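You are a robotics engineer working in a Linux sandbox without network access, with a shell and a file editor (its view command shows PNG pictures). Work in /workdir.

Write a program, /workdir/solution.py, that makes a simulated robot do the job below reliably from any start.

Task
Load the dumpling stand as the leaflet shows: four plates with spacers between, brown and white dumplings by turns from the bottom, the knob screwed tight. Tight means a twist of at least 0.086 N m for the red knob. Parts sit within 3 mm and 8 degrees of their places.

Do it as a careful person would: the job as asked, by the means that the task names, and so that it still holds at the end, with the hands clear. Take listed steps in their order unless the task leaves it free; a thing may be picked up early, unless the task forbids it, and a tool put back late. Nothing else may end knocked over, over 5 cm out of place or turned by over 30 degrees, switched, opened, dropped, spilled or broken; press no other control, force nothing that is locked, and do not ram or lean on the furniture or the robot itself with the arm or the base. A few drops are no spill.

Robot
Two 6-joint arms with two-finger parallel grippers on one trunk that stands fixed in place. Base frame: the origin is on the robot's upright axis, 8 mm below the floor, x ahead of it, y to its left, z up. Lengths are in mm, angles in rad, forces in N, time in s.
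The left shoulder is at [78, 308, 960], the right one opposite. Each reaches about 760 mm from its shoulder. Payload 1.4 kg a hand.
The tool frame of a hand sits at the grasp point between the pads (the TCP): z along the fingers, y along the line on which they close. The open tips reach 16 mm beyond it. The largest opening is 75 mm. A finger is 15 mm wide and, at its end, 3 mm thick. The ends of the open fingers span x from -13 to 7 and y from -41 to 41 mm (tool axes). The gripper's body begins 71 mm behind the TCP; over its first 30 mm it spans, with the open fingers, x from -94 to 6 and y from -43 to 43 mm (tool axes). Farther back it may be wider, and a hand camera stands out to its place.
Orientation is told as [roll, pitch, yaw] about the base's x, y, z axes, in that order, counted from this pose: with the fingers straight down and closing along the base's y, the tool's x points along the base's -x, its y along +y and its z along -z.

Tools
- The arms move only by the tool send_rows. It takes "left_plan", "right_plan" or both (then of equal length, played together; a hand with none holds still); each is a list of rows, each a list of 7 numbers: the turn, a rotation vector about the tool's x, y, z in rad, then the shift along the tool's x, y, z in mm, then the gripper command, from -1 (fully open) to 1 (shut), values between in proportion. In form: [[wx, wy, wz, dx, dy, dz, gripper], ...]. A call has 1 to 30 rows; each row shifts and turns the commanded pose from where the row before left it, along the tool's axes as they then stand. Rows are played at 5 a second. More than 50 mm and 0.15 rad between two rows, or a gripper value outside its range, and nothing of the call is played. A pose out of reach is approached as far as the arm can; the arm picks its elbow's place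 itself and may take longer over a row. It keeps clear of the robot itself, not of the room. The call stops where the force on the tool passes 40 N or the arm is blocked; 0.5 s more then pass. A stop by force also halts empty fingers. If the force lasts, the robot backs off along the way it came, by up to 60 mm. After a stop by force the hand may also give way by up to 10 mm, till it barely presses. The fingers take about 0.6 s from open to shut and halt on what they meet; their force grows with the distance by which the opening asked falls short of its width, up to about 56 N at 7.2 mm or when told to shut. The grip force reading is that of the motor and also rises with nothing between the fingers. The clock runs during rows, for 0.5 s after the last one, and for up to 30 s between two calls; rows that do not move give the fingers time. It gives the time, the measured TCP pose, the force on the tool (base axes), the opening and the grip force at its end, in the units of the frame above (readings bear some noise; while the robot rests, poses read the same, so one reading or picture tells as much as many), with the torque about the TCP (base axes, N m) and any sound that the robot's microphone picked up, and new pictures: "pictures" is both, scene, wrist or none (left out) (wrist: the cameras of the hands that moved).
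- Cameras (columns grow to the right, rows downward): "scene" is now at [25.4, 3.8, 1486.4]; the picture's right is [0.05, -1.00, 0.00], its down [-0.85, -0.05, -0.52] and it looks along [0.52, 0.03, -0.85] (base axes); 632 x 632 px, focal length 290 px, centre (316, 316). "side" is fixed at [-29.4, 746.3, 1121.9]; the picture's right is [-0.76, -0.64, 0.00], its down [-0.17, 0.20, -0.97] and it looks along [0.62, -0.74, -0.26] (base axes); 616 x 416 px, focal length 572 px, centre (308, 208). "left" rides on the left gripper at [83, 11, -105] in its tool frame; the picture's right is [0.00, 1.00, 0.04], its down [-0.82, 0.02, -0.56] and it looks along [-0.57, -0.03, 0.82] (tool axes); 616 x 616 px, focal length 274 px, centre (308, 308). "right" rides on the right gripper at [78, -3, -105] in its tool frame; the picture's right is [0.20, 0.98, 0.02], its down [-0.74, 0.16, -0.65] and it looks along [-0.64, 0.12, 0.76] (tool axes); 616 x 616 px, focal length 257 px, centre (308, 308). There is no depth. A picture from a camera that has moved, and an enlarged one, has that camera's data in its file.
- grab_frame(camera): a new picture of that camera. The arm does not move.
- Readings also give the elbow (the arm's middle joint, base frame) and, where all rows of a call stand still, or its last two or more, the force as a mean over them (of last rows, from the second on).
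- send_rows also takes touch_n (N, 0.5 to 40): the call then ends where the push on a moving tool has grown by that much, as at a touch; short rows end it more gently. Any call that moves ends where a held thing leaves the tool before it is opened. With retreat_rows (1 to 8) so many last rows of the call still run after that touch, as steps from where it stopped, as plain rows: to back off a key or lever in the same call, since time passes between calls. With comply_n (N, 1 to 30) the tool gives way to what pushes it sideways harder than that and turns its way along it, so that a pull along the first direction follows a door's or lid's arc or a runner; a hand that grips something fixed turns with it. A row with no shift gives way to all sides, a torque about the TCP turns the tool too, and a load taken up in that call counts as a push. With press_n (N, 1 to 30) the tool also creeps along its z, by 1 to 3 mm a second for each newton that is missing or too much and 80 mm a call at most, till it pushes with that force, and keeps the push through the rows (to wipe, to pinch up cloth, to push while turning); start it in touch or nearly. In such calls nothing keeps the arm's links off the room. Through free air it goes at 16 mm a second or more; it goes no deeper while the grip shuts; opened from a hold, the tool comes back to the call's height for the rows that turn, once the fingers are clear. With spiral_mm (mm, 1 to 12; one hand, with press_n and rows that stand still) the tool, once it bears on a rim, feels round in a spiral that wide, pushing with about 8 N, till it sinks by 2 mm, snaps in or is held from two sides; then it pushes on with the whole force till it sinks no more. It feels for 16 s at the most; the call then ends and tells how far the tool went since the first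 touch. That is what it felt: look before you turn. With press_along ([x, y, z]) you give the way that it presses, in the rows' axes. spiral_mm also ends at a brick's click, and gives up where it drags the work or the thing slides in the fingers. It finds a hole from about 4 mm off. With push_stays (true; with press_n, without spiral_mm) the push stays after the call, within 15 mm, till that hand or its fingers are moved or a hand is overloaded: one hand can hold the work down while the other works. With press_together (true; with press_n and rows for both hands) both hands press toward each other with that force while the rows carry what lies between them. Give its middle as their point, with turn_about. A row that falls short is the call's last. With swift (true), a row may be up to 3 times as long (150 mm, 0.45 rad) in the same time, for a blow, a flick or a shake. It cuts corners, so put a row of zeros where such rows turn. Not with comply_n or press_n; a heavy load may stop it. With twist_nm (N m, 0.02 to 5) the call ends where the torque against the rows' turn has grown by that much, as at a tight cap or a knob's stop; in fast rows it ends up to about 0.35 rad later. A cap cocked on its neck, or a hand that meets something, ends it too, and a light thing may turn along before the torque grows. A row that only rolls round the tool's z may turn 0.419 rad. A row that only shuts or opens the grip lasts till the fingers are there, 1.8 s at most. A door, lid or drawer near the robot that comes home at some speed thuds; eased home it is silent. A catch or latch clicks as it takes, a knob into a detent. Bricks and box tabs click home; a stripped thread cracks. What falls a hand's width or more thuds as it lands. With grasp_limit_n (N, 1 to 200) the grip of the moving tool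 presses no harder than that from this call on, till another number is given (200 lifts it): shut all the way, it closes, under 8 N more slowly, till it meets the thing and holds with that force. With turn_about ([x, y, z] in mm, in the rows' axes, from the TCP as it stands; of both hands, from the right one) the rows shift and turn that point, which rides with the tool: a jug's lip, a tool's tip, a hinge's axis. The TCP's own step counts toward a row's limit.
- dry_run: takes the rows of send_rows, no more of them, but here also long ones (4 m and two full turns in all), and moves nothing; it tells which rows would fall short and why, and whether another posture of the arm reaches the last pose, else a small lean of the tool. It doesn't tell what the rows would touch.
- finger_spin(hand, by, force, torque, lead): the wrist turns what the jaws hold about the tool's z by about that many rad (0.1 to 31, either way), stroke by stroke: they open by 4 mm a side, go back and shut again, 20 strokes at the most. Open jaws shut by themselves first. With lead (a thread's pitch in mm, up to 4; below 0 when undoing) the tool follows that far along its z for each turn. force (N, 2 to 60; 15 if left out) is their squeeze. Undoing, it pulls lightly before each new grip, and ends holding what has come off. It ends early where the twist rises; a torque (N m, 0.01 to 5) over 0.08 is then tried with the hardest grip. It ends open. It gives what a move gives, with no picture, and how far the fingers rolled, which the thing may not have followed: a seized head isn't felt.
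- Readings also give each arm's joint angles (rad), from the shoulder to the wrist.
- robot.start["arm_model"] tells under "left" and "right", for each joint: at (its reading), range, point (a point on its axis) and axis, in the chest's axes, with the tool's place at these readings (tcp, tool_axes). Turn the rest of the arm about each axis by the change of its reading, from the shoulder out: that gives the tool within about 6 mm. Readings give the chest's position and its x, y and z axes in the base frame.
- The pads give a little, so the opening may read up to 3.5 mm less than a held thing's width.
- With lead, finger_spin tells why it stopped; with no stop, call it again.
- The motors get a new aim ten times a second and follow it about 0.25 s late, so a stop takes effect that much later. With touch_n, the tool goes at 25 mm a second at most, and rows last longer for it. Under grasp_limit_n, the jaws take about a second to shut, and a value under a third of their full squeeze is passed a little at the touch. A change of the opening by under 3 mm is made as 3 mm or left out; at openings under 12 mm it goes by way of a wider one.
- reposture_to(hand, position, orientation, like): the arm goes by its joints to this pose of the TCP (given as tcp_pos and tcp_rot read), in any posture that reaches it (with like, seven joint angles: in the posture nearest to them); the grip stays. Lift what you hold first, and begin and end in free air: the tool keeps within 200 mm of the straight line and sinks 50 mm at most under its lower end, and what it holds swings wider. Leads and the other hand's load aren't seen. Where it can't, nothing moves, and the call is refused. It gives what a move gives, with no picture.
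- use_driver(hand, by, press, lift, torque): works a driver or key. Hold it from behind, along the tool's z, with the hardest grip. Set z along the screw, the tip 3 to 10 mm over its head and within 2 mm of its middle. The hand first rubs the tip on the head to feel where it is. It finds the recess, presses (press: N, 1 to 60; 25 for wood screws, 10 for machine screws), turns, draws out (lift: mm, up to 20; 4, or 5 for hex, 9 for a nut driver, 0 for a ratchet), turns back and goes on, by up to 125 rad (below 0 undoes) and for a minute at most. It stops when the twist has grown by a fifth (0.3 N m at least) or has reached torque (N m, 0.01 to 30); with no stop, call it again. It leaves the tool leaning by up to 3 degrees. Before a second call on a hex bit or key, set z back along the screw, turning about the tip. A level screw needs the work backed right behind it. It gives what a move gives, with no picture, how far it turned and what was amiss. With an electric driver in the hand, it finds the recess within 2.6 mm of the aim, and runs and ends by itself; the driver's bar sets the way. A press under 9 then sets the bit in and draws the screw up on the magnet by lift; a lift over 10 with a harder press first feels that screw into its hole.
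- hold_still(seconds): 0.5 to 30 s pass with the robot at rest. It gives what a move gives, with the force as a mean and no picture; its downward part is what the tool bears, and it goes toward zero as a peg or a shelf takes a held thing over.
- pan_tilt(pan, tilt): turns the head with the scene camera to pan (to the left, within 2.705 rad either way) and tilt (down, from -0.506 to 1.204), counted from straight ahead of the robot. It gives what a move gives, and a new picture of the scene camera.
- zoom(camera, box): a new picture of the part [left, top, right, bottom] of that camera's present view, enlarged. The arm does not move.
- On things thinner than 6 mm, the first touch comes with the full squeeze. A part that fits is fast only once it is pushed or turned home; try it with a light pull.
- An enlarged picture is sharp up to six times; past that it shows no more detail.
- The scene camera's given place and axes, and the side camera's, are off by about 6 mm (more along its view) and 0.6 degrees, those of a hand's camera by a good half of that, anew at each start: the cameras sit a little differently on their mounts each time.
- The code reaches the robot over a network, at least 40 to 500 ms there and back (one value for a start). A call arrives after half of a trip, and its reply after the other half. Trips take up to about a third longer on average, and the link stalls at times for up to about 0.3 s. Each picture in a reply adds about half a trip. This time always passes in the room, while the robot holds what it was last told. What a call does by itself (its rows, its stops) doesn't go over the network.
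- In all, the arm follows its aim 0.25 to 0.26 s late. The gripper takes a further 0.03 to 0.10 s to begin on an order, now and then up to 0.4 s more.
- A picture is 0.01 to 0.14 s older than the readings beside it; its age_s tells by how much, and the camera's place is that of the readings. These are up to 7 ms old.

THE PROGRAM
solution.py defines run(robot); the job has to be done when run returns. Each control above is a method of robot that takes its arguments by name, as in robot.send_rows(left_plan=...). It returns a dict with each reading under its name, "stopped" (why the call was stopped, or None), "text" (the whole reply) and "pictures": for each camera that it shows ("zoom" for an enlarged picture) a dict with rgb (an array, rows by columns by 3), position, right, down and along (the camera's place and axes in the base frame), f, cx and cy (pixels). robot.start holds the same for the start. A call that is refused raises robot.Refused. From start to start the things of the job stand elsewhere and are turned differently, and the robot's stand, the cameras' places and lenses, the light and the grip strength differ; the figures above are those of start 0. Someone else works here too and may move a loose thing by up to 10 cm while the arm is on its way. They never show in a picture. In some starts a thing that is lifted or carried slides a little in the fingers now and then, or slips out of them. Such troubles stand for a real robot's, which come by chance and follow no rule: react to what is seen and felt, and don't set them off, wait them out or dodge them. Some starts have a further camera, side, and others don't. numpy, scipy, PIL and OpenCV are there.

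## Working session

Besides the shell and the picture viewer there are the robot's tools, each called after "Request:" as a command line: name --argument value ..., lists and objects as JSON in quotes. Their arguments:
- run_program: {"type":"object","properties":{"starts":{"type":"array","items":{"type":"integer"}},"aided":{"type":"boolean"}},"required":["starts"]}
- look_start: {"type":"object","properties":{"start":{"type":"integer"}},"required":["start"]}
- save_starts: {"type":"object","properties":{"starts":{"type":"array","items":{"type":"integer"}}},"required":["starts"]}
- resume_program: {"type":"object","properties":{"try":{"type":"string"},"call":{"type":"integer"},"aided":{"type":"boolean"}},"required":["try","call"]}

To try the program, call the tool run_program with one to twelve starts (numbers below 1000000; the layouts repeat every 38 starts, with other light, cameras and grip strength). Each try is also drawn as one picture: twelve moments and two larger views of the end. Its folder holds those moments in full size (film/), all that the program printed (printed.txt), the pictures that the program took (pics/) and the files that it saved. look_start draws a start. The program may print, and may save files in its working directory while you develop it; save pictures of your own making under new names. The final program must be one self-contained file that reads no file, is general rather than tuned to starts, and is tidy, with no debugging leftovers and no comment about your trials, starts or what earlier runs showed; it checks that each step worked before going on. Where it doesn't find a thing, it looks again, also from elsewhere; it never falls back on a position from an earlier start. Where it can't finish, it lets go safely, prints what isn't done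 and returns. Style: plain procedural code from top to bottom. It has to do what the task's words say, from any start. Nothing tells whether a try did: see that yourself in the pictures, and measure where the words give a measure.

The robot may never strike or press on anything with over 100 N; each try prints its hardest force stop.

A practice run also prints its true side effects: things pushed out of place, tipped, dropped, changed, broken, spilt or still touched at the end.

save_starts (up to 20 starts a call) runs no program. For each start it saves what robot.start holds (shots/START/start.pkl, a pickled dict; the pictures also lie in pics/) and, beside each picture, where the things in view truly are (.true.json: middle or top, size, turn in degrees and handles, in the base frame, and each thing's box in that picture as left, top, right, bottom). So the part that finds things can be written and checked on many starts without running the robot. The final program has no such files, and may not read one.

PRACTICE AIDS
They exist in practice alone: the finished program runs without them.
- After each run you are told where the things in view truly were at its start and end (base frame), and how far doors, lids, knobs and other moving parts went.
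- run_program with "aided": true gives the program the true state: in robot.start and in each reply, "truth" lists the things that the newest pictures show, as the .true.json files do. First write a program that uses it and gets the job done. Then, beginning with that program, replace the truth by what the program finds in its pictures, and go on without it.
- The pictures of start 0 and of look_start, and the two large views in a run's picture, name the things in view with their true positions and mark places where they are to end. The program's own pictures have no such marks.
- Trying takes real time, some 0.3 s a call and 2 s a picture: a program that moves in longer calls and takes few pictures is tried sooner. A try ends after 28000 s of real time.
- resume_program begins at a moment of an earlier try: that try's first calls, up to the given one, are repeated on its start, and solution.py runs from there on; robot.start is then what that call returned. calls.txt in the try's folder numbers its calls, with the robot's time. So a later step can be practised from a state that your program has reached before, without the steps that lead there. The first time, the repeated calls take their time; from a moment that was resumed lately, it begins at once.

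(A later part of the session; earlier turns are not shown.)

```bash
cd /workdir && cat src/5_task.py
```

```text
# ---------------------------------------------------------------- getting to know the scene

def park(robot, side):
    travel(robot, side, shift(230, 470 * SIDE[side], 1030) @ attitude(40 * DEG * SIDE[side], 15 * DEG))


def view(robot, side, point, distance, swing, tilt, other_at=()):
    """Brings an empty hand's camera to about that view of a point, clear of where the other hand is and will be."""
    around = surroundings(side, 75, other_at=[where(ARMS[OTHER[side]]), *other_at])
    options = []
    for far, aside, lean in itertools.product((0, 40, 80, 120, 160, -40), (0, -12, 12, -24, 24), (0, -10, 10, 20)):
        T = (shift(*point) @ attitude(radial(side, point) - SIDE[side] * (swing + aside) * DEG, (tilt + lean) * DEG)
             @ shift(.34 * (distance + far) - 83, 0, 105 - .94 * (distance + far)))
        options.append((3 * clearance(around, T, 30) - abs(far) / 4 - abs(aside) - lean ** 2 / 10, T))
    ARMS[side]['grip'] = -1
    travel(robot, side, max(options, key=lambda option: option[0])[1])


def watch(robot, side, other_at=()):
    view(robot, side, on_rod(110 + 10 * len(tiers())), 350, 30, 42, other_at)


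def doubt_stand(slack=2):
    """After a touch the stand may stand a little elsewhere, and its plates may have turned or tipped."""
    stand = MODEL['stand']
    T = where(stand)
    attach(stand, MODEL['board'], shift(*T[:2, 3], 0) @ turn(2, bearing(T[:3, 0])), [slack, slack, .7, .003, .003, .02])
    for plate in tiers():
        loosen(plate, [.3, .3, .15, .035, .035, .05] if plate is tiers()[-1] else [.1, .1, .05, .01, .01, .02])


def survey(robot):
    """Looks the table over with the arms aside, and finds every part that is not where it was."""
    stand = MODEL['stand']
    for side in SIDE:
        park(robot, side)
    regions = [np.array([450, y, 750]) for y in (0, 230, -230, 450, -450)]
    if 'home' in stand:
        regions[0] = on_rod(30)
    pictures = [snap(robot, 'scene', region, 540) for region in regions]
    if LOADED and match(pictures[0], tiers()[-1])[0] < .55:
        doubt_stand(10)
        steps = range(-110, 111, 22)
        seek(pictures[0], stand, [shift(x, y, 0) for x in steps for y in steps], [stand] + LOADED[-5:])
        find_wells(pictures[0], tiers()[-1])
    for part in PARTS:
        part.update(seen=False, doubts=0)
    for picture in pictures:
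        study(picture)
    for part in parts(state='loose'):
        if not confirmed(part):
            part['state'] = 'missing'
    if LOADED:
        stand['state'] = 'loose'
    find_missing(pictures)
    for side, region in zip(itertools.cycle(SIDE), regions[:1] + regions):
        if parts(state='missing') and not held(side):
            view(robot, side, region, 350, 0, 10)
            picture = snap(robot, side, region, 540)
            study(picture)
            find_missing([picture])
            park(robot, side)
    find_tray(pictures)
    if stand['state'] == 'missing':
        raise RuntimeError('the stand is nowhere to be seen')


def find_turn(picture, node, low, high):
    """Finds how far, between two angles, the stand or its top plate has turned. The plate may have tipped any way."""
    if node is MODEL['stand']:
        plates = tiers()[-2:]
        loosen(node, [0, 0, 0, 0, 0, .06])
    else:
        upright = shift(0, 0, node['pose'][2, 3]) @ turn(2, bearing(node['pose'][:3, 0]))
        plates = [attach(node, MODEL['stand'], upright, [.4, .4, .6, .04, .04, .06])]
    moves = [turn(2, angle) for angle in np.linspace(low, high, int(abs(high - low) / (8 * DEG)) + 2)]
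    seek(picture, node, moves, plates + [part for plate in plates for part in load_of(plate)])


def find_wells(picture, plate):
    """Finds anew where the wells of a plate on the rod are, and then which of them are the filled ones."""
    find_turn(picture, plate, -60 * DEG, 60 * DEG)
    fit(picture, plate)
    for part in load_of(plate):
        loosen(part, [1.5, 1.5, 0, 0, 0, 0])
    if load_of(plate):
        seek(picture, plate, [turn(2, k * 120 * DEG) for k in range(3)], load_of(plate))


def calibrate(robot):
    """Has each hand look at the parts from several postures, which shows up the errors of its arm and camera."""
    for side in SIDE:
        pictures = []
        for offset, distance, swing, tilt in (((-40, 60, 0), 330, 0, 25), ((-60, 280, 0), 250, -30, 20),
                                              ((-40, -80, 0), 250, -25, 35), ((0, 120, 0), 230, 35, 40)):
            view(robot, side, on_rod(0) + np.multiply(offset, (1, SIDE[side], 1)), distance, swing, tilt)
            pictures.append(snap(robot, side))
            study(pictures[-1])
        find_fingertips(pictures)
        watch(robot, side)
        look(robot, [side])
    for part in parts(state='loose'):
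        part['home'][:2] = middle(part)[:2]
        if part['doubts'] > 2:
            del part['home']


# ---------------------------------------------------------------- choosing grips

PAD = shift(-1, 0, -10)
GRIP_HEIGHT = {'stand': 188.5, 'plate': 22, 'spacer': 19.5, 'dumpling': 18, 'knob': 34}
GRIP_WIDTH = {'stand': 8, 'plate': 18, 'spacer': 18, 'dumpling': 33.5, 'knob': 31}
GRIP_FORCE = {'stand': 200, 'plate': 40, 'spacer': 25, 'dumpling': .88, 'knob': 30}
JAW_STEP, SOFTNESS, IDLE_NOISE, TOUCH_NOISE = 3, .45, .085, .3
TILTS = {'stand': (55, 70, 85), 'plate': (54.5, 53, 50, 45, 30, 10, -20), 'spacer': (54.5, 53, 50, 45, 30, 10, -20),
         'dumpling': (45, 50, 40, 55, 30, 0, -20, -30), 'knob': (52, 57, 45, 30, 10, -20)}
SWINGS = np.arange(-100, 101, 10) * DEG


def heading_of(T):
    return bearing(T[:3, 1]) - np.pi / 2


def gripping(part, heading, tilt):
    """The tool pose that has a part between the pads, the fingertips 8.5 mm lower but off its floor."""
    T = sized(where(part))
    point = apply(T, [0, 0, GRIP_HEIGHT[part['kind']]])
    if lean_of(where(part)) > 25 * DEG and part['kind'] != 'knob':
        point = middle(part) + [0, 0, 3]
    return shift(*point) @ shift(0, 0, 6 * (np.cos(tilt) + abs(np.sin(tilt))) - 8.5) @ attitude(heading, tilt) @ PAD


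def resting(kind, point, heading, lean):
    """The pose of a part that rests on a point, upright or with a lean toward the heading."""
    T = turn(2, heading) @ turn(1, lean)
    if abs(lean) > 10 * DEG:
        corners = apply(sized(T), np.vstack([body['corners'] for body in SOLIDS[kind]]))
        T = shift(*-corners[:, :2].mean(0), -corners[:, 2].min()) @ T
    return shift(*point) @ T


def placing(kind, in_hand, point, heading, lean):
    """The tool pose that brings a held part to rest in that way."""
    return resting(kind, point, heading, lean) @ turn(2, -heading_of(inv(in_hand))) @ inv(in_hand)


def ease(around, poses, enough=10):
    """How good a set of poses is: by free room, by distance from the joints' limits and by a straight wrist."""
    room = min(clearance(around, T, enough) for T in poses)
    margin = min(joints_for(around['side'], T)[1] for T in poses)
    swing = wrap(heading_of(poses[0]) - radial(around['side'], poses[0][:3, 3]))
    score = room + 3 * min(room - 3, 0) + 15 * min(margin, .35) - 2 * swing ** 2
    return score + RNG.normal(0, max(MODEL['troubles'] - 1, 0)) if room > 0 else -np.inf


def spot(point, lift=35, lean=0, headings=()):
    """A target: the point on which a part is to rest, from how high it comes down, how far it leans and which way."""
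    return {'point': point, 'lift': lift, 'lean': lean * DEG, 'headings': headings}


def best_heading(side, part, in_hand, target):
    """The score and the heading with which a part so held is best lowered onto a target."""
    kind, point = part['kind'], target['point']
    ignore = [part] + (LOADED if kind == 'stand' else tiers() if point[2] > on_rod(COLLAR_TOP)[2] else [])
    around = surroundings(side, GRIP_WIDTH[kind] * MODEL['scale'] + 7, ignore=ignore, other_at=[])
    options = []
    for heading in target['headings'] or radial(side, point) + SWINGS:
        T = placing(kind, in_hand, point, heading, target['lean'])
        askew = wrap(bearing((T @ in_hand)[:3, 0]) - radial('right', point), 120 * DEG) * (kind == 'plate')
        options.append((ease(around, [T, raised(T, target['lift'])]) - 8 * abs(askew), heading))
    return max(options)


def best_grip(choices, targets):
    """The part, arm, heading, tilt and target that serve best, or None. What the tiers will hem in goes first."""
    best, found = -np.inf, None
    for part, side in itertools.product(choices, SIDE):
        kind = part['kind']
        around = surroundings(side, GRIP_WIDTH[kind] * MODEL['scale'] + 12, ignore=[part] + tiers() * on_stand(part))
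        tilts, headings = TILTS[kind], radial(side, middle(part)) + SWINGS
        if lean_of(where(part)) > 25 * DEG:
            tilts, headings = range(-55, 56, 10), bearing(where(part)[:3, 2]) + np.array([0, np.pi])
        across = max(0, -SIDE[side] * (middle(part) - on_rod(0))[1] - 80) / 5
        urgent = 1.5 * max(0, 105 - norm(middle(part) - on_rod(0)))
        for tilt in np.array(tilts) * DEG:
            picks = [(ease(around, [T, raised(T, 30)]) + urgent - across - 6 * (tilt < 35 * DEG), heading, T)
                     for heading in headings for T in [gripping(part, heading, tilt)]]
            for first, heading, T in sorted(picks, key=lambda pick: -pick[0])[:8 if kind == 'plate' else 2]:
                for target in targets if first + 15.3 > best else []:
                    score = first + best_heading(side, part, inv(T) @ where(part), target)[0]
                    if score > best:
                        best, found = score, (part, side, heading, tilt, target)
    trace('plan', best, found)
    return found


def on_stand(part):
    return bool(norm((middle(part) - on_rod(0))[:2]) < RADIUS['plate'] and middle(part)[2] > on_rod(25)[2])


def room_at(point, newcomer):
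    """The distance from a point on the board to the nearest other loose part, less the overhang of a loaded stand."""
    def overhang(part):
        kinds = part['kind'], newcomer['kind']
        return ('stand' in kinds) * (12 if 'plate' in kinds else 23)

    return min([norm(point[:2] - middle(part)[:2]) - RADIUS[part['kind']] - overhang(part)
                for part in parts(state='loose') if part is not newcomer] + [999])


def free_places(part):
    """The places that this part, or one as large, has left free, the nearest first."""
    homes = [apply(where(MODEL['board']), other['home']) for other in PARTS
             if 'home' in other and RADIUS[other['kind']] >= RADIUS[part['kind']]]
    homes = [home for home in homes if room_at(home, part) > .9 * RADIUS[part['kind']]]
    return sorted(homes, key=lambda home: norm(home - middle(part)) + abs(home[0] - 400))


def handy(part, T, target):
    """Whether the part could be brought to the target if it had that pose."""
    pose = part['pose']
    part['pose'] = inv(where(part['on'])) @ T
    grip = best_grip([part], [target])
    part['pose'] = pose
    return bool(grip)


def stopover(choices, target):
    """A grip that stands a part up at a free place, or else lays it there, to go on to the target. Or None."""
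    kind, detours = choices[0]['kind'], []
    for leans, part in itertools.product([[0]] + [[22, -22]] * (kind == 'dumpling'), choices):
        for point in free_places(part):
            grip = best_grip([part], [spot(point, lean=lean) for lean in leans])
            if grip and handy(part, shift(*point), target):
                return grip
    for part in choices * (kind != 'plate'):
        for point, heading in itertools.product(free_places(part)[:6], RNG.permutation(18) * 20 * DEG):
            grip = best_grip([part], [spot(point, 35, 90, [heading]), spot(point, 35, -90, [heading + np.pi])])
            poses = [resting(kind, point, heading + rolled * DEG, 90 * DEG) for rolled in (-15, 0, 15)]
            if grip and all(handy(part, T, target) for T in poses):
                return grip
            detours += [grip] if grip else []
    return detours[RNG.integers(len(detours))] if detours else None


# ---------------------------------------------------------------- picking and placing

def forget(part):
    """Has a part looked for anew. At its old place only a hand's camera will be believed."""
    MODEL['vacant'].append(middle(part))
    part['state'] = 'missing'


def behold(robot, side, part):
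    """Whether a part shows where it should: to a hand's camera or, if something is in the way, to the others."""
    part = tiers()[-1] if part is MODEL['stand'] and LOADED else part
    part['doubts'] = 0
    look(robot, [side])
    if not part['seen']:
        look(robot, [OTHER[side], 'scene'], middle(part), 300)
    return confirmed(part)


def squeezes(robot, side, count):
    """Readings of the grip force, one after the other."""
    yield ARMS[side]['squeeze']
    for _ in range(count - 1):
        yield take_readings(robot.hold_still(seconds=.5))[side + '_gripper_force']


def touching(robot, side):
    """Whether the fingers bear on anything: even the lightest touch makes the grip force read unsteadily."""
    odds = 0
    for reading in squeezes(robot, side, 20):
        odds += (reading / IDLE_NOISE) ** 2 / 2 - (reading / TOUCH_NOISE) ** 2 / 2 - np.log(TOUCH_NOISE / IDLE_NOISE)
        if abs(odds) > 5:
            break
    trace('note', 'touch', ARMS[side]['gap'] - 34.5 * MODEL['scale'], odds)
    return odds > 0


def pinch(robot, side, width):
    """Takes a soft part by one least step of the jaws. It begins just clear of the part, as else it would dent it."""
    arm = ARMS[side]
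    rest = [arm['q'] + arm['sag']] * 3

    def ask(gap):
        arm['grip'] = 1 - gap / 37.5
        with contextlib.suppress(RuntimeError):
            send(robot, side, rest, grasp_limit_n=200)

    begin = width + 3.8
    for attempt in range(9):
        ask(begin + JAW_STEP)
        ask(arm['gap'] - .72 * JAW_STEP)
        if touching(robot, side):
            begin += 1.2 if begin > width + 3 else .6
            continue
        ask(arm['gap'] - .72 * JAW_STEP)
        lack = GRIP_FORCE['dumpling'] - .025 * attempt - np.mean(list(squeezes(robot, side, 8)))
        trace('note', 'squeeze', arm['gap'] - 34.5 * MODEL['scale'], [GRIP_FORCE['dumpling'] - .025 * attempt - lack])
        if lack < 0:
            return True
        begin -= min(.2 + lack / SOFTNESS, 1.3)
    return False


def clamp(robot, side, kind):
    """Shuts the fingers on a hard part, a second time if a stop has halted them. Gives whether they hold it."""
    arm, width = ARMS[side], GRIP_WIDTH[kind] * MODEL['scale']
    for _ in range(2):
        set_fingers(robot, side, 0, GRIP_FORCE[kind])
        trace('note', 'gap', arm['gap'], width, arm['squeeze'])
        if arm['gap'] < width + 3 or arm['squeeze'] > 1:
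            return .7 * width < arm['gap'] < width + 3
        set_fingers(robot, side, max(width + 15, arm['gap'] + 4))
    return False


def pick(robot, part, side, heading, tilt):
    arm, kind = ARMS[side], part['kind']
    width = GRIP_WIDTH[kind] * MODEL['scale']
< truncated lines 325-628 >
...gnore=LOADED, other_at=[])
    holds = np.array(list(itertools.product(range(-48, 49, 6), range(40, 56, 3)))) * DEG
    change = (((holds - holds[:, None]) / [14 * DEG, 8 * DEG]) ** 2).sum(2)
    costs, plans = np.zeros(len(holds)), [[]] * len(holds)
    for angle in sweep:
        room = np.array([clearance(around, raised(poking(plate, angle, *hold), 2)) for hold in holds])
        plans = [plans[before] + [hold] for before, hold in zip((costs + change).argmin(1), holds)]
        costs = (costs + change).min(1) + np.exp(np.minimum(10 - room, 40) / 2.5) + .3 * holds[:, 0] ** 2
    return np.array(plans[costs.argmin()])


def turn_plate(robot, plate, index, goal):
    """Turns the top plate with the right hand's shut fingertips in an empty well."""
    angle = well_angle(plate, index)
    sweep = np.linspace(*sorted([angle, goal]), int(abs(goal - angle) / (8 * DEG)) + 2)
    holds = plan_sweep(plate, sweep)

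    def pose(at, height=0):
        return raised(poking(plate, at, *(np.interp(at, sweep, column) for column in holds.T)), height)

    watch(robot, 'left', [pose(at, height) for at in sweep for height in (0, 50)])
    ARMS['right']['grip'] = 1
    travel(robot, 'right', pose(angle, 40))
    look(robot, SIDE, middle(plate), 200)
    if not plate['seen']:
        raise RuntimeError('the top plate is not where it was')
    glide(robot, 'right', pose(angle, 5), 5)
    settle(robot, 'right', pose(angle, 2), 2, 1.2)
    trace('note', 'drag', [round(min(clearance(surroundings('right', 0, ignore=LOADED), pose(a, h)) for a in np.linspace(angle, goal, 10))) for h in (2, 45)], (holds.T / DEG).round().astype(int).tolist())
    for _ in range(6):
        left = np.clip(goal - well_angle(plate, index), -70 * DEG, 70 * DEG)
        trace('note', 'turn left', left / DEG, 'slip', (angle - well_angle(plate, index)) / DEG)
        if abs(left) < 2 * DEG or abs(angle - well_angle(plate, index)) > 25 * DEG:
            break
        arc = np.linspace(angle, angle + left, int(abs(left) / (3 * DEG)) + 3)
        follow(robot, 'right', [pose(at) for at in np.r_[angle, angle, arc]], learn=0, push=.8)
        angle += left
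        doubt_stand()
        picture = snap(robot, 'left', middle(plate), 200)
        find_turn(picture, plate, 0, left)
        study(picture)
    glide(robot, 'right', raised(where(ARMS['right']), 45))
    for part in load_of(plate):
        loosen(part, [1.2, 1.2, 0, 0, 0, 0])
    inspect(robot)
    if not plate['seen']:
        raise RuntimeError('the top plate did not turn as it should')


def take_back(robot, plate, part, empty):
    """Turns a dumpling that has to be set in anew into reach, by an empty well. Gives its well."""
    if abs(well_angle(plate, part['well'])) > 90 * DEG:
        turn_plate(robot, plate, empty, -np.sign(well_angle(plate, empty)) * 60 * DEG)
    unload(part, 'loose')
    return part['well']


def present_well(robot, plate):
    """Turns the next well into reach; before the last dumpling, in line with the wells below."""
    empty = {0, 1, 2} - {part['well'] for part in load_of(plate)}
    for _ in range(4):
        in_line = -60 * DEG + wrap(well_angle(tiers()[0], 0) + CREEP + 60 * DEG, 120 * DEG) * (len(tiers()) > 1)
        goal, allowed = np.clip(in_line, -72 * DEG, -48 * DEG), 10 * DEG
        if len(empty) == 1:
            goal = min(in_line + 120 * DEG * (in_line < -45 * DEG), 75 * DEG)
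            allowed = (2.5 if len(tiers()) > 1 else 10) * DEG
        index = min(empty, key=lambda i: abs(well_angle(plate, i) - .3 * goal))
        if any(map(on_stand, parts(state='loose') + parts(kind='knob', state='placed'))):
            break
        for part in load_of(plate):
            if off_place(part) > 2.1 + .3 * plate['redone']:
                trace('note', 'CREPT', off_place(part))
                return take_back(robot, plate, part, index)
        if abs(well_angle(plate, index) - goal) < allowed:
            break
        turn_plate(robot, plate, index, goal)
    return index


def lower_into_well(robot, side, part, hold, index):
    plate = tiers()[-1]

    def goal(height):
        return placing(part['kind'], part['pose'], well_point(plate, index) + [0, 0, height], *hold)

    travel(robot, side, goal(35))
    sight(robot, side, part, well_point(plate, index), 200)
    glide(robot, side, goal(6), 4)
    sight(robot, side, part, well_point(plate, index), 200)
    for allowed in (.7, .8, 1, 1.2):
        settle(robot, side, goal(1.8), .5, .9)
        rest = ease_off(robot, side)
        sight(robot, side, part, well_point(plate, index), 200)
        trace('note', 'hover', (goal(1.8) - where(ARMS[side]))[:3, 3])
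        if plate['seen'] and norm((goal(1.8) - where(ARMS[side]))[:3, 3] * [1, 1, .4]) < allowed:
            break
    rest_on(part, plate)
    part['pose'] = shift(*part['pose'][:2, 3], WELL_FLOOR)
    let_go(robot, side, rest)


def set_in(robot, kind, colour):
    """Sets a dumpling into a well of the top plate, and anew if it is not in the middle."""
    plate = tiers()[-1]
    index = plate['next'] = plate['next'] if parts(state='held') else present_well(robot, plate)
    for allowed in (1.4, 1.7, 2):
        side, part, hold = fetch(robot, kind, colour, spot(well_point(plate, index)))
        lower_into_well(robot, side, part, hold, index)
        inspect(robot)
        find_axis(snap(robot, side, middle(part), 200), part)
        trace('note', 'placed', part['seen'], off_place(part), part['pose'][2, 3], lean_of(part['pose']) / DEG, 'REDO' * bool(off_place(part) > allowed))
        if not part['seen'] or lean_of(part['pose']) > 6 * DEG:
            break
        if off_place(part) < allowed + .1 * MODEL['troubles']:
            part['well'] = index
            return part
    raise RuntimeError('the dumpling does not sit in the middle of its well')


# ---------------------------------------------------------------- the knob

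TIGHT = .086
MOST_TURNS = 12


def set_knob(robot, kind, colour):
    side, knob, hold = fetch(robot, kind, colour, spot(on_rod(ROD_TOP - 8)))
    start_on_rod(robot, side, knob, hold)
    drop_on_rod(knob)
    let_go(robot, side)
    inspect(robot)
    trace('note', 'placed', knob['seen'], knob['pose'][:3, 3], level(knob), lean_of(knob['pose']) / DEG)
    if not knob['seen']:
        raise RuntimeError('the knob does not sit on the rod')
    return knob


def plan_strokes(knob):
    """The arm, the tilt and the run of headings that turn the knob farthest clockwise in one stroke."""
    options = []
    for side, tilt in itertools.product(SIDE, np.arange(50, 76, 5) * DEG):
        around = surroundings(side, 60, ignore=[knob, MODEL['stand']], other_at=[])
        headings = radial(side, on_rod(0)) + np.arange(65, -66, -5) * DEG
        poses = [gripping(knob, heading, tilt) for heading in headings]
        free = [clearance(around, T) > 8 and margin > .15 and agility(q) > .36
                for T in poses for q, margin in [joints_for(side, T)]]
        for usable, group in itertools.groupby(zip(free, headings), key=lambda pair: pair[0]):
            stroke = [heading for _, heading in group]
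            options.append((usable * len(stroke) - tilt, side, tilt, stroke))
    return max(options)[1:]


def turn_knob(robot, side, knob, path, push):
    """Turns the gripped knob under a push. Gives the angle by which the stand turned along, and the twist read."""
    before = bearing(where(tiers()[-2])[:3, 0])
    reply = follow(robot, side, path, learn=0, push=push)
    doubt_stand()
    loosen(MODEL['stand'], [0, 0, 0, .01, .01, 0])
    loosen(knob, [.2, .2, .5, .005, .005, 0])
    picture = snap(robot, OTHER[side], on_rod(130), 280)
    find_turn(picture, MODEL['stand'], 0, wrap(heading_of(path[-1]) - heading_of(path[0])))
    study(picture)
    along = wrap(before - bearing(where(tiers()[-2])[:3, 0]))
    trace('note', 'knob turned', heading_of(path[-1]) / DEG, 'along', along / DEG, 'level', level(knob), 'lean', lean_of(where(MODEL['stand'])) / DEG, 'M', reply[side + '_moment'])
    return along, reply[side + '_moment'][2]


def grip_knob(robot, side, knob, heading, tilt):
    """Opens the fingers round the knob, swings them to a heading and shuts them."""
    set_fingers(robot, side, 60)
    swing = np.linspace(heading + wrap(heading_of(where(ARMS[side])) - heading), heading, 22)
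    follow(robot, side, [gripping(knob, h, tilt) for h in swing])
    anchor(robot, side)
    doubt_stand()
    look(robot, SIDE, on_rod(130), 280)
    if not knob['seen']:
        raise RuntimeError('the knob is no longer on the rod')
    settle(robot, side, gripping(knob, heading, tilt), .9, 1.5)
    if not clamp(robot, side, 'knob'):
        raise RuntimeError('the fingers did not get hold of the knob')


def screw_down(robot, knob):
    """Screws the knob onto the top plate's hub and on, until the twist drags the pressed-down stand along."""
    side, tilt, stroke = plan_strokes(knob)
    swing = stroke[0] - stroke[-1]
    trace('note', 'strokes', side, tilt / DEG, np.degrees(stroke)[[0, -1]])
    watch(robot, OTHER[side], [gripping(knob, heading, tilt) for heading in stroke[::2]])
    travel(robot, side, raised(gripping(knob, stroke[0], tilt), 20) @ shift(0, 0, -25))
    glide(robot, side, gripping(knob, stroke[0], tilt))
    dragged = firm = 0
    for n in range(int(MOST_TURNS * 2 * np.pi / swing)):
        grip_knob(robot, side, knob, stroke[0], tilt)
        trace('step', 20, n)
        path = [gripping(knob, heading, tilt) for heading in stroke]
        piece, push = (3, 7) if level(knob) < stack_height() + 1.6 else (13, 3)
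        for first in range(0, len(path) - 1, piece):
            along, twist = turn_knob(robot, side, knob, path[first:first + piece + 1], push)
            flat = lean_of(where(MODEL['stand'])) < .7 * DEG
            dragged += along * (along > 2 * DEG and (flat or twist > 1.5 * TIGHT))
            firm = firm * (twist > TIGHT) + (twist > 2 * TIGHT) + (twist > 3 * TIGHT and dragged > 10 * DEG)
            if dragged > 5 * DEG and level(knob) > stack_height() + 3:
                grip_knob(robot, side, knob, stroke[-1], tilt)
                turn_knob(robot, side, knob, [gripping(knob, heading, tilt) for heading in stroke[:-21:-1]], 0)
                raise RuntimeError('the knob jams above its seat')
            if firm > 1 and (min(along, dragged) > 3 * DEG or twist > 4.5 * TIGHT) or dragged > 25 * DEG:
                let_go(robot, side)
                return
    raise RuntimeError('the knob does not come tight')


# ---------------------------------------------------------------- the job

STEPS = [step for colour in ('brown', 'white', 'brown', 'white')
         for step in [('plate', 'steel')] + [('dumpling', colour)] * 3 + [('spacer', 'black')]]
STEPS[-1] = ('knob', 'red')
TRIES = 8


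def free_hands(robot):
    """Feels what the hands still hold, lets go of what is on the rod, and draws back from what is near."""
    for side, arm in ARMS.items():
        anchor(robot, side)
        for part in held(side):
            lost = not (touching(robot, side) if part['kind'] == 'dumpling' else clamp(robot, side, part['kind']))
            if over_rod(part) and MODEL['stand']['doubts'] < 1.5 and (lost or level(part) < ROD_TOP - 3):
                drop_on_rod(part)
            elif lost:
                rest_on(part, MODEL['board'])
                part['state'] = 'missing'
        if arm['gap'] < 40 and not held(side):
            set_fingers(robot, side, arm['gap'] + 9)
        if clearance(surroundings(side, arm['gap']), where(arm)) < 15:
            back_off(robot, side)


def recover(robot):
    free_hands(robot)
    if MODEL['stand']['state'] == 'held':
        put_back(robot, MODEL['stand'])
    doubt_stand()
    survey(robot)


def persist(robot, action):
    """Does a step. After a mishap it frees the hands, looks where everything is, and does it again."""
    for troubles in range(TRIES):
        MODEL['troubles'] = troubles
        trace('step', len(LOADED), *(steps_left()[0] if action is add_part else []))
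        try:
            if troubles or any(part['doubts'] > 2 for part in parts(state='loose')):
                recover(robot)
            return action(robot)
        except (RuntimeError, ValueError, robot.Refused) as trouble:
            trace('note', 'TROUBLE', trouble, '' if isinstance(trouble, RuntimeError) else traceback.format_exc())
            reason = str(trouble)
    raise RuntimeError(reason)


def steps_left():
    steps = list(STEPS)
    for part in LOADED:
        steps.remove((part['kind'], part['colour']))
    return steps


def add_part(robot):
    kind, colour = steps_left()[0]
    make_room(robot)
    if kind == 'dumpling':
        part = set_in(robot, kind, colour)
    elif kind == 'knob':
        part = left_on_rod(robot, kind) or set_knob(robot, kind, colour)
        screw_down(robot, part)
    else:
        part = left_on_rod(robot, kind) or thread(robot, kind, colour)
    part['state'] = 'placed'
    LOADED.append(part)
    MODEL['vacant'].clear()


def check_top(robot):
    """Looks the loaded stand over, and takes back a top dumpling that has crept off its place and is in reach."""
    plate = tiers()[-1]
    for part in parts(kind='dumpling', state='placed'):
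        loosen(part, np.array([1, 1, 0, 0, 0, 0]) * (1.5 if part['on'] is plate else .7))
    inspect(robot)
    for part in load_of(plate):
        trace('note', 'top', nm(part), part['seen'], off_place(part))
        crept = part['seen'] and off_place(part) > 1.9 + .2 * plate['redone']
        if crept and not steps_left() and best_grip([part], [spot(well_point(plate, part['well']))]):
            unload(part, 'loose')


def load(robot):
    while steps_left():
        persist(robot, add_part)
        if not steps_left():
            persist(robot, check_top)
    for part in LOADED:
        trace('note', 'final', nm(part), part['seen'], part['doubts'], off_place(part), lean_of(where(part)) / DEG)
        if part['doubts'] > 2 or off_place(part) > 3:
            print(f"Not sure: a {part['colour']} {part['kind']} may be out of its place.")


def withdraw(robot):
    """Puts down what is held and takes the hands clear."""
    free_hands(robot)
    for part in parts(state='held'):
        put_back(robot, part)
    for side in SIDE:
        park(robot, side)


def run(robot):
    build_model(robot.start)
    picture = take_readings(robot.pan_tilt(pan=0, tilt=1))['pictures']['scene']
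    attach(CAMERAS['scene'], None, read_camera(picture), [5, 5, 8, .01, .01, .01])
    try:
        persist(robot, survey)
        persist(robot, calibrate)
        load(robot)
    except RuntimeError as trouble:
        undone = ', '.join(f'{colour} {kind}' for kind, colour in steps_left())
        print(f"Stopped, as {trouble}. Not done: {undone or 'the last check'}.")
    try:
        withdraw(robot)
    except (RuntimeError, ValueError, robot.Refused) as trouble:
        print(f'The hands may not be clear: {trouble}.')
```

```bash
cd /workdir && sed -n 322,632p src/5_task.py
```

```text
def pick(robot, part, side, heading, tilt):
    arm, kind = ARMS[side], part['kind']
    width = GRIP_WIDTH[kind] * MODEL['scale']
    arm['grip'] = 1 - (width + 15) / 37.5
    T = gripping(part, heading, tilt)
    out = (way_out(surroundings(side, width + 15, ignore=[part]), T) - T)[:3, 3]

    def goal(share):
        return shift(*share * out) @ gripping(part, heading, tilt)

    travel(robot, side, goal(1))
    loosen(part, np.r_[2 * norm(where(part)[:2, :3], axis=0), 0, 0, .03])
    if not behold(robot, side, part):
        forget(part)
        raise RuntimeError(f'the {kind} is not where it was')
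    lean = lean_of(where(part))
    if kind == 'dumpling' and find_axis(snap(robot, side, middle(part), 200), part):
        if not behold(robot, side, part) or max(lean, lean_of(where(part))) > 25 * DEG:
            raise RuntimeError('the dumpling does not lie as it seemed to')
    if MODEL['troubles'] < 2 and any(other['doubts'] > 1.5 for other in parts(state='loose')):
        raise RuntimeError('something has been moved')
    glide(robot, side, goal(.45))
    settle(robot, side, goal(.45), 2, 3)
    glide(robot, side, raised(goal(0), 3), 4)
    behold(robot, side, part)
    settle(robot, side, goal(0), .9, .7)
    if not (pinch(robot, side, width) if kind == 'dumpling' else clamp(robot, side, kind)):
        raise RuntimeError(f'the fingers did not get hold of the {kind}')
    in_hand = inv(where(arm)) @ where(part)
    in_hand = shift(0, -apply(sized(in_hand), [0, 0, GRIP_HEIGHT[kind]])[1], 0) @ in_hand
    attach(part, arm, in_hand, [1, 1, .7, .03, .03, .05]).update(state='held', side=side)
    glide(robot, side, raised(where(arm), 30))
    if kind == 'dumpling' and not touching(robot, side):
        raise RuntimeError('the dumpling has slipped out')
    if LOADED and on_stand(part):
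        doubt_stand()
        find_turn(snap(robot, OTHER[side], middle(tiers()[-1]), 200), tiers()[-1], -30 * DEG, 30 * DEG)
    picture = snap(robot, side)
    if kind == 'plate':
        seek(picture, part, [turn(2, angle * DEG) for angle in range(-24, 25, 6)], [part])
    study(picture)


def rest_on(part, parent):
    attach(part, parent, inv(where(parent)) @ where(part), [1.5, 1.5, 2, .04, .04, .05])['state'] = 'loose'


def let_go(robot, side, rest=None):
    """Opens the fingers a little and draws them off."""
    set_fingers(robot, side, ARMS[side]['gap'] + 9, rest=rest)
    back_off(robot, side)


def back_off(robot, side):
    arm = ARMS[side]
    glide(robot, side, way_out(surroundings(side, arm['gap'], held(side)), where(arm)))


def stand_confirmed():
    bases = [MODEL['stand']] + tiers()[-1:]
    return any(map(confirmed, bases)) and all(base['doubts'] < 1.5 for base in bases)


def sight(robot, side, part, point, width):
    """Measures a held part, which may have slid in the fingers, against the stand."""
    for slack in (1, 3, 6):
        loosen(part, slack * np.array([.7, .7, 1, .025, .025, .025]))
        look(robot, [side, OTHER[side]], point, width)
        if confirmed(part) and stand_confirmed():
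            return
        doubt_stand(2 * slack)
    raise RuntimeError(f"the held {part['kind']} or the stand is not where it should be")


def set_down(robot, side, part, target):
    """Puts the held part down on the board."""
    heading = best_heading(side, part, part['pose'], target)[1]
    goal = placing(part['kind'], part['pose'], target['point'], heading, target['lean'])
    travel(robot, side, raised(goal, 35))
    loosen(part, [1, 1, 1, .03, .03, .03])
    look(robot, [side])
    goal = placing(part['kind'], part['pose'], target['point'], heading, target['lean'])
    glide(robot, side, raised(goal, 8), 4)
    settle(robot, side, raised(goal, 3), 3, 1)
    dip(robot, side, 4)
    rest_on(part, MODEL['board'])
    let_go(robot, side)
    MODEL['vacant'].clear()
    if target['lean']:
        part['state'] = 'missing'


def set_aside(robot, choices, target):
    """Moves one of the parts to where it can be gripped better."""
    grip = stopover(choices, target)
    if not grip:
        for part in choices:
            forget(part)
        raise RuntimeError(f"no {choices[0]['kind']} can be reached")
    pick(robot, *grip[:4])
    set_down(robot, grip[1], grip[0], grip[4])
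    survey(robot)


def make_room(robot):
    """Moves the stand, as little as will do, if it is out of an arm's reach or hemmed in."""
    stand = MODEL['stand']

    def fits(point, spare):
        far = max(norm(point[:2] - where(arm['on'])[:2, 3]) for arm in ARMS.values())
        rim = norm(MODEL['tray'][:, :2] - point[:2], axis=1).min(initial=999)
        return (far < 668 - spare and point[0] < stand['home'][0] + 40 - spare
                and room_at(point, stand) > 58 + spare and (rim > 62 or spare <= 0))

    leeway = max(0, 22 - 5 * MODEL['troubles']) if LOADED or parts(state='held') else 0
    if not (fits(on_rod(0), -leeway) or any(map(on_stand, parts(state='loose')))):
        for part in parts(state='held'):
            put_back(robot, part)
            survey(robot)
        steps = sorted(itertools.product(range(-160, 101, 5), range(-120, 121, 5), [0]), key=norm)
        points = (on_rod(0) + step for spare in (10, 3) for step in steps if fits(on_rod(0) + step, spare))
        grip = best_grip([stand], [spot(point) for point in itertools.islice(points, 1)])
        if grip:
            pick(robot, *grip[:4])
            set_down(robot, grip[1], stand, grip[4])
            inspect(robot, 5)


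def unload(part, state):
    """Counts a dumpling as not yet set in."""
    part['on']['redone'] += 1
    part['state'] = state
    LOADED[:] = [other for other in LOADED if other is not part]


def inspect(robot, slack=2):
    """Looks at the stand with both hands, and checks what its top plate carries."""
    for side in sorted(SIDE, key=lambda side: norm(where(ARMS[side])[:2, 3] - on_rod(0)[:2])):
        watch(robot, side)
    doubt_stand(slack)
    for part in LOADED[-5:]:
        loosen(part, np.array([.5, .5, 0, 0, 0, 0]) * (part['kind'] == 'dumpling'))
    look(robot, SIDE, on_rod(95), 260)
    for plate in (tiers() + threaded('plate'))[-1:]:
        for side in SIDE:
            if not plate['seen'] or any(part['doubts'] > 1 for part in load_of(plate)):
                find_wells(snap(robot, side, middle(plate), 200), plate)
                look(robot, SIDE, on_rod(95), 260)
        for part in load_of(plate):
            if confirmed(plate) and part['doubts'] > 2 and not part['seen']:
                unload(part, 'missing')
                raise RuntimeError('a dumpling has left its well')


def fetch(robot, kind, colour, target):
    """Gets such a part into a hand so that it can go to the target. Gives arm, part, and heading and lean."""
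    for _ in range(5):
        for part in parts(state='held'):
            options = []
            for lean in target['lean'] + np.array([0, .03, -.03]):
                score, heading = best_heading(part['side'], part, part['pose'], dict(target, lean=lean))
                options.append((score - 100 * abs(lean), heading, lean))
            score, *hold = max(options)
            trace('note', 'hold', score, np.degrees(hold), 'tilt', 180 - lean_of(part['pose']) / DEG)
            if score > -np.inf:
                T = placing(kind, part['pose'], target['point'], *hold)
                watch(robot, OTHER[part['side']], [raised(T, up) for up in np.linspace(0, target['lift'] + 20, 4)])
                return part['side'], part, hold
            put_back(robot, part)
            survey(robot)
        choices = parts(kind=kind, colour=colour, state='loose')
        choices = [part for part in choices if on_stand(part)] or choices
        if not choices:
            raise RuntimeError(f'no further {colour} {kind} is to be seen')
        for side in SIDE:
            watch(robot, side)
            anchor(robot, side)
        grip = best_grip(choices, [target])
        if grip:
            pick(robot, *grip[:4])
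        else:
            set_aside(robot, choices, target)
    raise RuntimeError(f'no {kind} can be brought to the stand')


def put_back(robot, part):
    targets = [spot(point, lean=lean) for point in free_places(part)[:4] for lean in (0, 90, -90)]
    set_down(robot, part['side'], part, max(targets, key=lambda target: best_heading(
        part['side'], part, part['pose'], target)[0] - 30 * abs(target['lean'])))


# ---------------------------------------------------------------- loading the stand

CREEP = 2.5 * DEG  # a plate is dragged clockwise by about this much when the part above it is turned


def level(part):
    return apply(inv(sized(where(MODEL['stand']))), where(part)[:3, 3])[2]


def over_rod(part):
    return part['kind'] != 'stand' and norm(where(part)[:3, 3] - on_rod(level(part))) < 6


def stack_height():
    return COLLAR_TOP + sum(HEIGHT[part['kind']] for part in LOADED if part['kind'] in ('plate', 'spacer'))


def drop_on_rod(part):
    """Notes that a part which has left the fingers on the rod should have slid down to its seat."""
    knob = part['kind'] == 'knob'
    turned = bearing((inv(where(MODEL['stand'])) @ where(part))[:3, 0])
    seat = shift(0, 0, (ROD_TOP - 8 if knob else stack_height()) * MODEL['scale']) @ turn(2, turned)
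    attach(part, MODEL['stand'], seat, [.4, .4, 1 + knob, .02, .02, .08]).update(state='loose', doubts=0)


def left_on_rod(robot, kind):
    """The part that an interrupted step has already got onto the rod, or None."""
    for part in threaded(kind):
        inspect(robot)
        if not part['seen']:
            part['state'] = 'missing'
            raise RuntimeError(f'the {kind} is not on the rod')
        return part
    return None


def start_on_rod(robot, side, part, hold):
    """Brings the held part's hole over the rod's tip, and feels that it goes on."""
    def goal(height):
        return placing(part['kind'], part['pose'], on_rod(ROD_TOP + height), *hold)

    travel(robot, side, goal(22))
    sight(robot, side, part, on_rod(130), 280)
    for _ in range(5):
        settle(robot, side, goal(7), .9, 2)
        sight(robot, side, part, on_rod(ROD_TOP), 170)
        settle(robot, side, goal(2.5), .5, 1.5)
        dip(robot, side, 17)
        trace('note', 'dip', level(part) - ROD_TOP, (where(part)[:3, 3] - on_rod(ROD_TOP))[:2])
        if level(part) < ROD_TOP - (5 if part['kind'] == 'knob' else 8) and over_rod(part):
            return
        dip(robot, side, -16)
        doubt_stand()
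    raise RuntimeError(f"the {part['kind']} does not go onto the rod")


def lower_on_rod(robot, side, part, hold, height):
    """Guides the held part down the rod, lifting and centring it where it catches. Gives whether it got there."""
    def goal(at):
        return placing(part['kind'], part['pose'], on_rod(at), *hold)

    for _ in range(5):
        first = max(min(level(part), THREAD_END) - 12, height + 1)
        for stage in np.linspace(first, height + 1, int((first - height) / 32) + 2):
            glide(robot, side, goal(stage), 3)
            if level(part) > min(stage + 12, THREAD_END - 3):
                break
        trace('note', 'lowered', level(part) - height, 'CAUGHT' * bool(level(part) > height + 7), level(part))
        if level(part) < height + 7:
            return True
        settle(robot, side, goal(level(part) + 5), .9, 2, 4)
        doubt_stand()
        sight(robot, side, part, middle(part), 260)
    return False


def thread(robot, kind, colour):
    """Lowers a plate or a spacer down the rod."""
    height = stack_height()
    side, part, hold = fetch(robot, kind, colour, spot(on_rod(height), ROD_TOP + 22 - height, -1))
    start_on_rod(robot, side, part, hold)
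    lowered = lower_on_rod(robot, side, part, hold, height)
    drop_on_rod(part)
    let_go(robot, side)
    inspect(robot)
    trace('note', 'placed', part['seen'], part['pose'][:2, 3], level(part) - height, lean_of(part['pose']) / DEG)
    if part['doubts'] > .5 or not (part['seen'] or lowered):
        raise RuntimeError(f'the {kind} does not sit on the stand')
    return part


def well_point(plate, index):
    return apply(sized(where(plate)) @ WELLS[index], [0, 0, WELL_FLOOR])


def off_place(part):
    """How far a part on the stand is from the middle of its well, or else from the rod."""
    places = [MODEL['scale'] * well[:2, 3] for well in WELLS] if part['kind'] == 'dumpling' else [0]
    return min(norm(part['pose'][:2, 3] - place) for place in places)


def well_angle(plate, index):
    """Where a well lies round the rod, counted from the side that faces the right arm."""
    return wrap(bearing(well_point(plate, index) - where(plate)[:3, 3]) - radial('right', on_rod(0)) - np.pi)


def poking(plate, angle, swing, tilt):
    """The right tool's pose that has its shut fingertips on the floor of a well at that angle."""
    toward = radial('right', on_rod(0))
    point = apply(shift(*where(plate)[:3, 3]) @ sized(turn(2, toward + angle)), [-WELL_RING - 5, 0, WELL_FLOOR])
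    return shift(*point) @ attitude(toward + swing, tilt) @ shift(-6, 0, -15)


def plan_sweep(plate, sweep):
    """The swing and tilt of the hand for each angle of a sweep, changing gently and clear of rod and parts."""
    around = surroundings('right', 0, ignore=LOADED, other_at=[])
    holds = np.array(list(itertools.product(range(-48, 49, 6), range(40, 56, 3)))) * DEG
    change = (((holds - holds[:, None]) / [14 * DEG, 8 * DEG]) ** 2).sum(2)
    costs, plans = np.zeros(len(holds)), [[]] * len(holds)
    for angle in sweep:
```

```bash
cd /workdir && cat tr.sh; W=190 ./tr.sh 065_start131 1400 1660 "xxxxx" | head -120
```

```text
#!/bin/bash
# tr.sh run from to [exclude-regex]
awk -v a=$2 -v b=$3 '{ if (match($0,/^\[[0-9]+/)) n=substr($0,2,RLENGTH-1)+0; if (n>=a && n<=b) print }' /workdir/runs/$1/trace.txt | grep -v -E "taken|joints allow|${4:-@@@}" | cut -c1-${W:-170}
[1401 2142s] NOTE gap 29.60 30.49 28.10
[1401 2142s] STEP 20 13 []
[1402 2144s]   drive right 4 [ 1 -1  1 -1 -1  1] [ 2.4 -2.7  2.5 -4.5  4.3 -3.7] F [1.2, -0.7, 8.4] gap 29.60
[1403 2144s] seek st4 [0.83 0.72 0.63]
[1403 2144s] look left turn_knob<screw_down s=0.983 15 
[1403 2144s] NOTE knob turned 82.99 along 0.03 level 178.69 lean 0.04 M [-0.1, 0.14, 0.02]
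[1404 2147s]   drive right 4 [ 1 -1  1 -1 -1  1] [ 2.  -2.9  3.1 -6.  -0.8 -1.5] F [0.7, 0.5, 7.8] gap 29.60
[1405 2147s] seek st4 [0.83 0.79 0.64]
[1405 2147s] look left turn_knob<screw_down s=0.983 15 
[1405 2147s] NOTE knob turned 67.99 along -0.05 level 178.64 lean 0.05 M [-0.07, 0.12, 0.0]
[1406 2149s]   drive right 4 [ 1 -1  1 -1 -1  1] [  5.9  -3.5   4.1  -8.8 -14.6   9. ] F [0.7, -0.5, 7.1] gap 29.60
[1407 2149s] seek st4 [0.84 0.73 0.59]
[1407 2149s] look left turn_knob<screw_down s=0.983 15 
[1407 2149s] NOTE knob turned 52.99 along -0.00 level 178.64 lean 0.06 M [-0.08, 0.03, 0.05]
[1408 2152s] TRUTH white dumpling (411.0, -16.0, 839.0, 0, -113.0)
[1408 2152s] TRUTH black spacer (446.0, -33.0, 807.0, 0, -43.0)
[1408 2152s]   drive right 4 [ 1 -1  1 -1 -1  1] [ 2.7  1.2 -2.  -2.7 -2.8 -3.3] F [0.8, -1.8, 7.8] gap 29.60
[1409 2152s] seek st4 [0.84 0.8  0.63]
[1409 2152s] look left turn_knob<screw_down s=0.983 15 
[1409 2152s] NOTE knob turned 37.99 along -0.01 level 178.64 lean 0.08 M [0.04, 0.09, 0.06]
[1410 2154s] TRUTH steamer plate (446.0, -34.0, 830.0, 0, -117.0)
[1410 2154s] TRUTH brown dumpling (412.0, -18.0, 794.0, 0, 106.0)
[1410 2154s] TRUTH brown dumpling (450.0, -73.0, 885.0, 0, -68.0)
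[1410 2154s] TRUTH brown dumpling (411.0, -17.0, 885.0, 0, 89.0)
[1410 2154s]   drive right 4 [ 1  1 -1  1 -1  1] [ 2.2 -2.9  1.7 -5.1 -4.5 -2.1] F [-2.3, -2.6, 6.1] gap 29.60
[1411 2154s] seek st4 [0.83 0.79 0.61]
[1411 2154s] look left turn_knob<screw_down s=0.983 15 
[1411 2154s] NOTE knob turned 22.99 along -0.00 level 178.56 lean 0.15 M [0.13, -0.05, 0.02]
[1412 2157s] TRUTH black spacer (447.0, -33.0, 853.0, 0, 157.0)
[1412 2157s] TRUTH steamer plate (446.0, -34.0, 921.0, 0, -115.0)
[1412 2157s] TRUTH white dumpling (447.0, -73.0, 840.0, 0, 9.0)
[1412 2157s] TRUTH white dumpling (449.0, -73.0, 930.0, 0, 111.0)
[1412 2157s] TRUTH steamer plate (446.0, -34.0, 785.0, 0, 4.0)
[1412 2157s] TRUTH brown dumpling (479.0, -11.0, 885.0, 0, 118.0)
[1412 2157s]   drive right 4 [ 1  1 -1  1 -1  1] [  0.7  -5.9   7.5 -10.4  -4.7  -3.8] F [-2.6, -2.4, 7.8] gap 29.60
[1413 2157s] seek st4 [0.82 0.78 0.63]
[1413 2157s] look left turn_knob<screw_down s=0.983 15 
[1413 2157s] NOTE knob turned 7.99 along 0.01 level 178.57 lean 0.28 M [0.15, 0.0, 0.02]
[1414 2159s] TRUTH white dumpling (447.0, -73.0, 839.0, 0, 9.0)
[1414 2159s]   drive right 4 [ 1  1 -1  1 -1  1] [ 0.3 -4.9  5.  -8.4 -4.8 -4.8] F [-2.6, -2.4, 5.7] gap 29.60
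[1415 2159s] seek st4 [0.82 0.78 0.63]
[1415 2159s] look left turn_knob<screw_down s=0.983 14 
[1415 2159s] NOTE knob turned -7.01 along -0.00 level 178.45 lean 0.18 M [0.18, -0.09, 0.0]
[1416 2162s] TRUTH white dumpling (447.0, -74.0, 839.0, 0, 9.0)
[1416 2162s]   drive right 4 [ 1  1 -1  1 -1  1] [ 1.3 -5.3  5.5 -8.2 -5.1 -5. ] F [-2.2, -2.8, 4.7] gap 29.60
[1417 2162s] seek st4 [0.83 0.79 0.64]
[1417 2162s] look left turn_knob<screw_down s=0.983 14 
[1417 2162s] NOTE knob turned -22.01 along -0.00 level 178.51 lean 0.14 M [0.15, -0.14, 0.04]
[1418 2164s]   drive right 3 [ 1  1 -1  1 -1  1] [ 1.8 -7.5  8.9 -9.6 -7.7 -6.3] F [-2.3, -2.9, 4.1] gap 29.60
[1419 2164s] seek st4 [0.83 0.82 0.77]
[1419 2164s] look left turn_knob<screw_down s=0.983 15 
[1419 2164s] NOTE knob turned -32.01 along 0.10 level 178.37 lean 0.11 M [0.15, -0.21, 0.03]
[1422 2173s]   drive right 22 [-1  1 -1  1  1 -1] [ 1.1  0.4 -1.5  2.3 -2.4 -4.4] F [-2.8, -0.1, -0.1] gap 59.50
[1424 2174s] look left grip_knob<screw_down s=0.983 14 
[1425 2174s] look right grip_knob<screw_down s=0.983 7 
[1426 2176s]   drive right 1 [ 0  0  0  0  1 -1] [-0.   0.  -0.  -0.   4.6  3.3] F [-0.8, -1.0, -0.3] gap 59.50
[1426 2176s]  settle grip_knob<screw_down right 1 [-0.21  0.68 -0.17]
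[1428 2179s] NOTE gap 28.90 30.49 28.70
[1428 2179s] STEP 20 14 []
[1429 2181s]   drive right 4 [ 1 -1  1 -1 -1  1] [ 1.7  6.  -7.2  5.2  6.9 -4.8] F [0.5, -0.3, 7.7] gap 28.90
[1430 2181s] seek st4 [0.84 0.79 0.63]
[1430 2181s] look left turn_knob<screw_down s=0.983 14 
[1430 2181s] NOTE knob turned 82.99 along 0.04 level 178.27 lean 0.05 M [-0.06, 0.02, -0.01]
[1431 2184s] TRUTH steamer plate (445.0, -34.0, 920.0, 0, -116.0)
[1431 2184s] TRUTH white dumpling (450.0, -74.0, 930.0, 0, 112.0)
[1431 2184s]   drive right 4 [ 1 -1  1 -1 -1  1] [ 1.8  0.9  2.3 -9.1 -0.4  7. ] F [1.7, -0.8, 7.3] gap 28.90
[1432 2184s] seek st4 [0.82 0.78 0.64]
[1432 2184s] look left turn_knob<screw_down s=0.983 15 
[1432 2184s] NOTE knob turned 67.99 along 0.19 level 178.29 lean 0.10 M [0.15, -0.07, 0.01]
[1433 2186s] TRUTH brown dumpling (449.0, -73.0, 885.0, 0, -69.0)
[1433 2186s] TRUTH black spacer (447.0, -33.0, 853.0, 0, 156.0)
[1433 2186s] TRUTH steamer plate (446.0, -34.0, 920.0, 0, -116.0)
[1433 2186s] TRUTH white dumpling (446.0, -73.0, 839.0, 0, 9.0)
[1433 2186s] TRUTH white dumpling (411.0, -16.0, 839.0, 0, -114.0)
[1433 2186s] TRUTH black spacer (446.0, -33.0, 807.0, 0, -44.0)
[1433 2186s] TRUTH brown dumpling (479.0, -11.0, 884.0, 0, 118.0)
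[1433 2186s] TRUTH brown dumpling (412.0, -17.0, 885.0, 0, 89.0)
[1433 2186s] TRUTH black spacer (446.0, -33.0, 898.0, 0, 2.0)
[1433 2186s]   drive right 4 [ 1 -1  1 -1 -1  1] [ 1.2  1.1  2.1 -8.5 -1.7  3.8] F [-1.1, -1.9, 7.9] gap 28.90
[1434 2186s] seek st4 [0.83 0.8  0.64]
[1434 2186s] look left turn_knob<screw_down s=0.983 15 
[1434 2186s] NOTE knob turned 52.99 along 0.42 level 178.24 lean 0.22 M [0.01, 0.01, 0.06]
[1435 2189s] TRUTH steamer plate (446.0, -34.0, 830.0, 0, -118.0)
[1435 2189s] TRUTH brown dumpling (449.0, -73.0, 884.0, 0, -69.0)
[1435 2189s] TRUTH black spacer (446.0, -34.0, 852.0, 0, 156.0)
[1435 2189s] TRUTH steamer plate (445.0, -34.0, 920.0, 0, -117.0)
[1435 2189s] TRUTH brown dumpling (479.0, -12.0, 884.0, 0, 117.0)
[1435 2189s] TRUTH brown dumpling (411.0, -17.0, 884.0, 0, 89.0)
[1435 2189s]   drive right 4 [ 1 -1  1 -1 -1  1] [ 1.7  5.4 -3.4 -3.8 -3.2  4.5] F [0.0, -1.4, 7.1] gap 28.60
[1436 2189s] seek st4 [0.82 0.79 0.6 ]
[1436 2189s] look left turn_knob<screw_down s=0.983 15 
[1436 2189s] NOTE knob turned 37.99 along 0.28 level 178.27 lean 0.16 M [-0.05, 0.08, 0.05]
[1437 2191s] TRUTH brown dumpling (412.0, -17.0, 794.0, 0, 106.0)
[1437 2191s] TRUTH steamer plate (446.0, -33.0, 920.0, 0, -117.0)
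[1437 2191s] TRUTH white dumpling (411.0, -15.0, 839.0, 0, -114.0)
[1437 2191s] TRUTH brown dumpling (449.0, -73.0, 794.0, 0, 6.0)
[1437 2191s] TRUTH brown dumpling (479.0, -11.0, 884.0, 0, 117.0)
[1437 2191s] TRUTH brown dumpling (412.0, -16.0, 885.0, 0, 89.0)
[1437 2191s]   drive right 4 [ 1  1 -1  1 -1  1] [  1.8  -0.4   4.5  -9.7 -11.1  13. ] F [-2.0, -3.6, 6.6] gap 28.60
[1438 2191s] seek st4 [0.82 0.78 0.63]
[1438 2191s] look left turn_knob<screw_down s=0.983 14 
[1438 2191s] NOTE knob turned 22.99 along 0.10 level 178.20 lean 0.31 M [0.1, -0.1, 0.14]
[1439 2194s] TRUTH stand foot (446.0, -33.0, 851.0, 1, -98.0)
[1439 2194s] TRUTH steamer plate (446.0, -33.0, 830.0, 1, -118.0)
[1439 2194s] TRUTH brown dumpling (478.0, -12.0, 794.0, 1, 28.0)
[1439 2194s] TRUTH brown dumpling (412.0, -17.0, 794.0, 1, 105.0)
[1439 2194s] TRUTH brown dumpling (449.0, -72.0, 885.0, 1, -69.0)
[1439 2194s] TRUTH black spacer (447.0, -33.0, 853.0, 1, 156.0)
[1439 2194s] TRUTH steamer plate (446.0, -32.0, 921.0, 1, -117.0)
[1439 2194s] TRUTH white dumpling (446.0, -73.0, 840.0, 1, 8.0)
[1439 2194s] TRUTH white dumpling (411.0, -15.0, 840.0, 1, -114.0)
[1439 2194s] TRUTH white dumpling (449.0, -73.0, 930.0, 1, 110.0)
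[1439 2194s] TRUTH black spacer (446.0, -33.0, 807.0, 1, -44.0)
[1439 2194s] TRUTH steamer plate (446.0, -34.0, 785.0, 1, 4.0)
[1439 2194s] TRUTH brown dumpling (449.0, -73.0, 795.0, 1, 6.0)
[1439 2194s] TRUTH brown dumpling (480.0, -11.0, 884.0, 1, 117.0)
[1439 2194s] TRUTH brown dumpling (412.0, -16.0, 885.0, 1, 88.0)
[1439 2194s] TRUTH black spacer (447.0, -32.0, 898.0, 1, 1.0)
[1439 2194s]   drive right 4 [ 1  1 -1  1 -1  1] [  0.7  -4.5  10.9 -11.8 -14.9  19. ] F [-2.0, -3.6, 6.4] gap 28.60
[1440 2194s] seek st4 [0.84 0.8  0.63]
```

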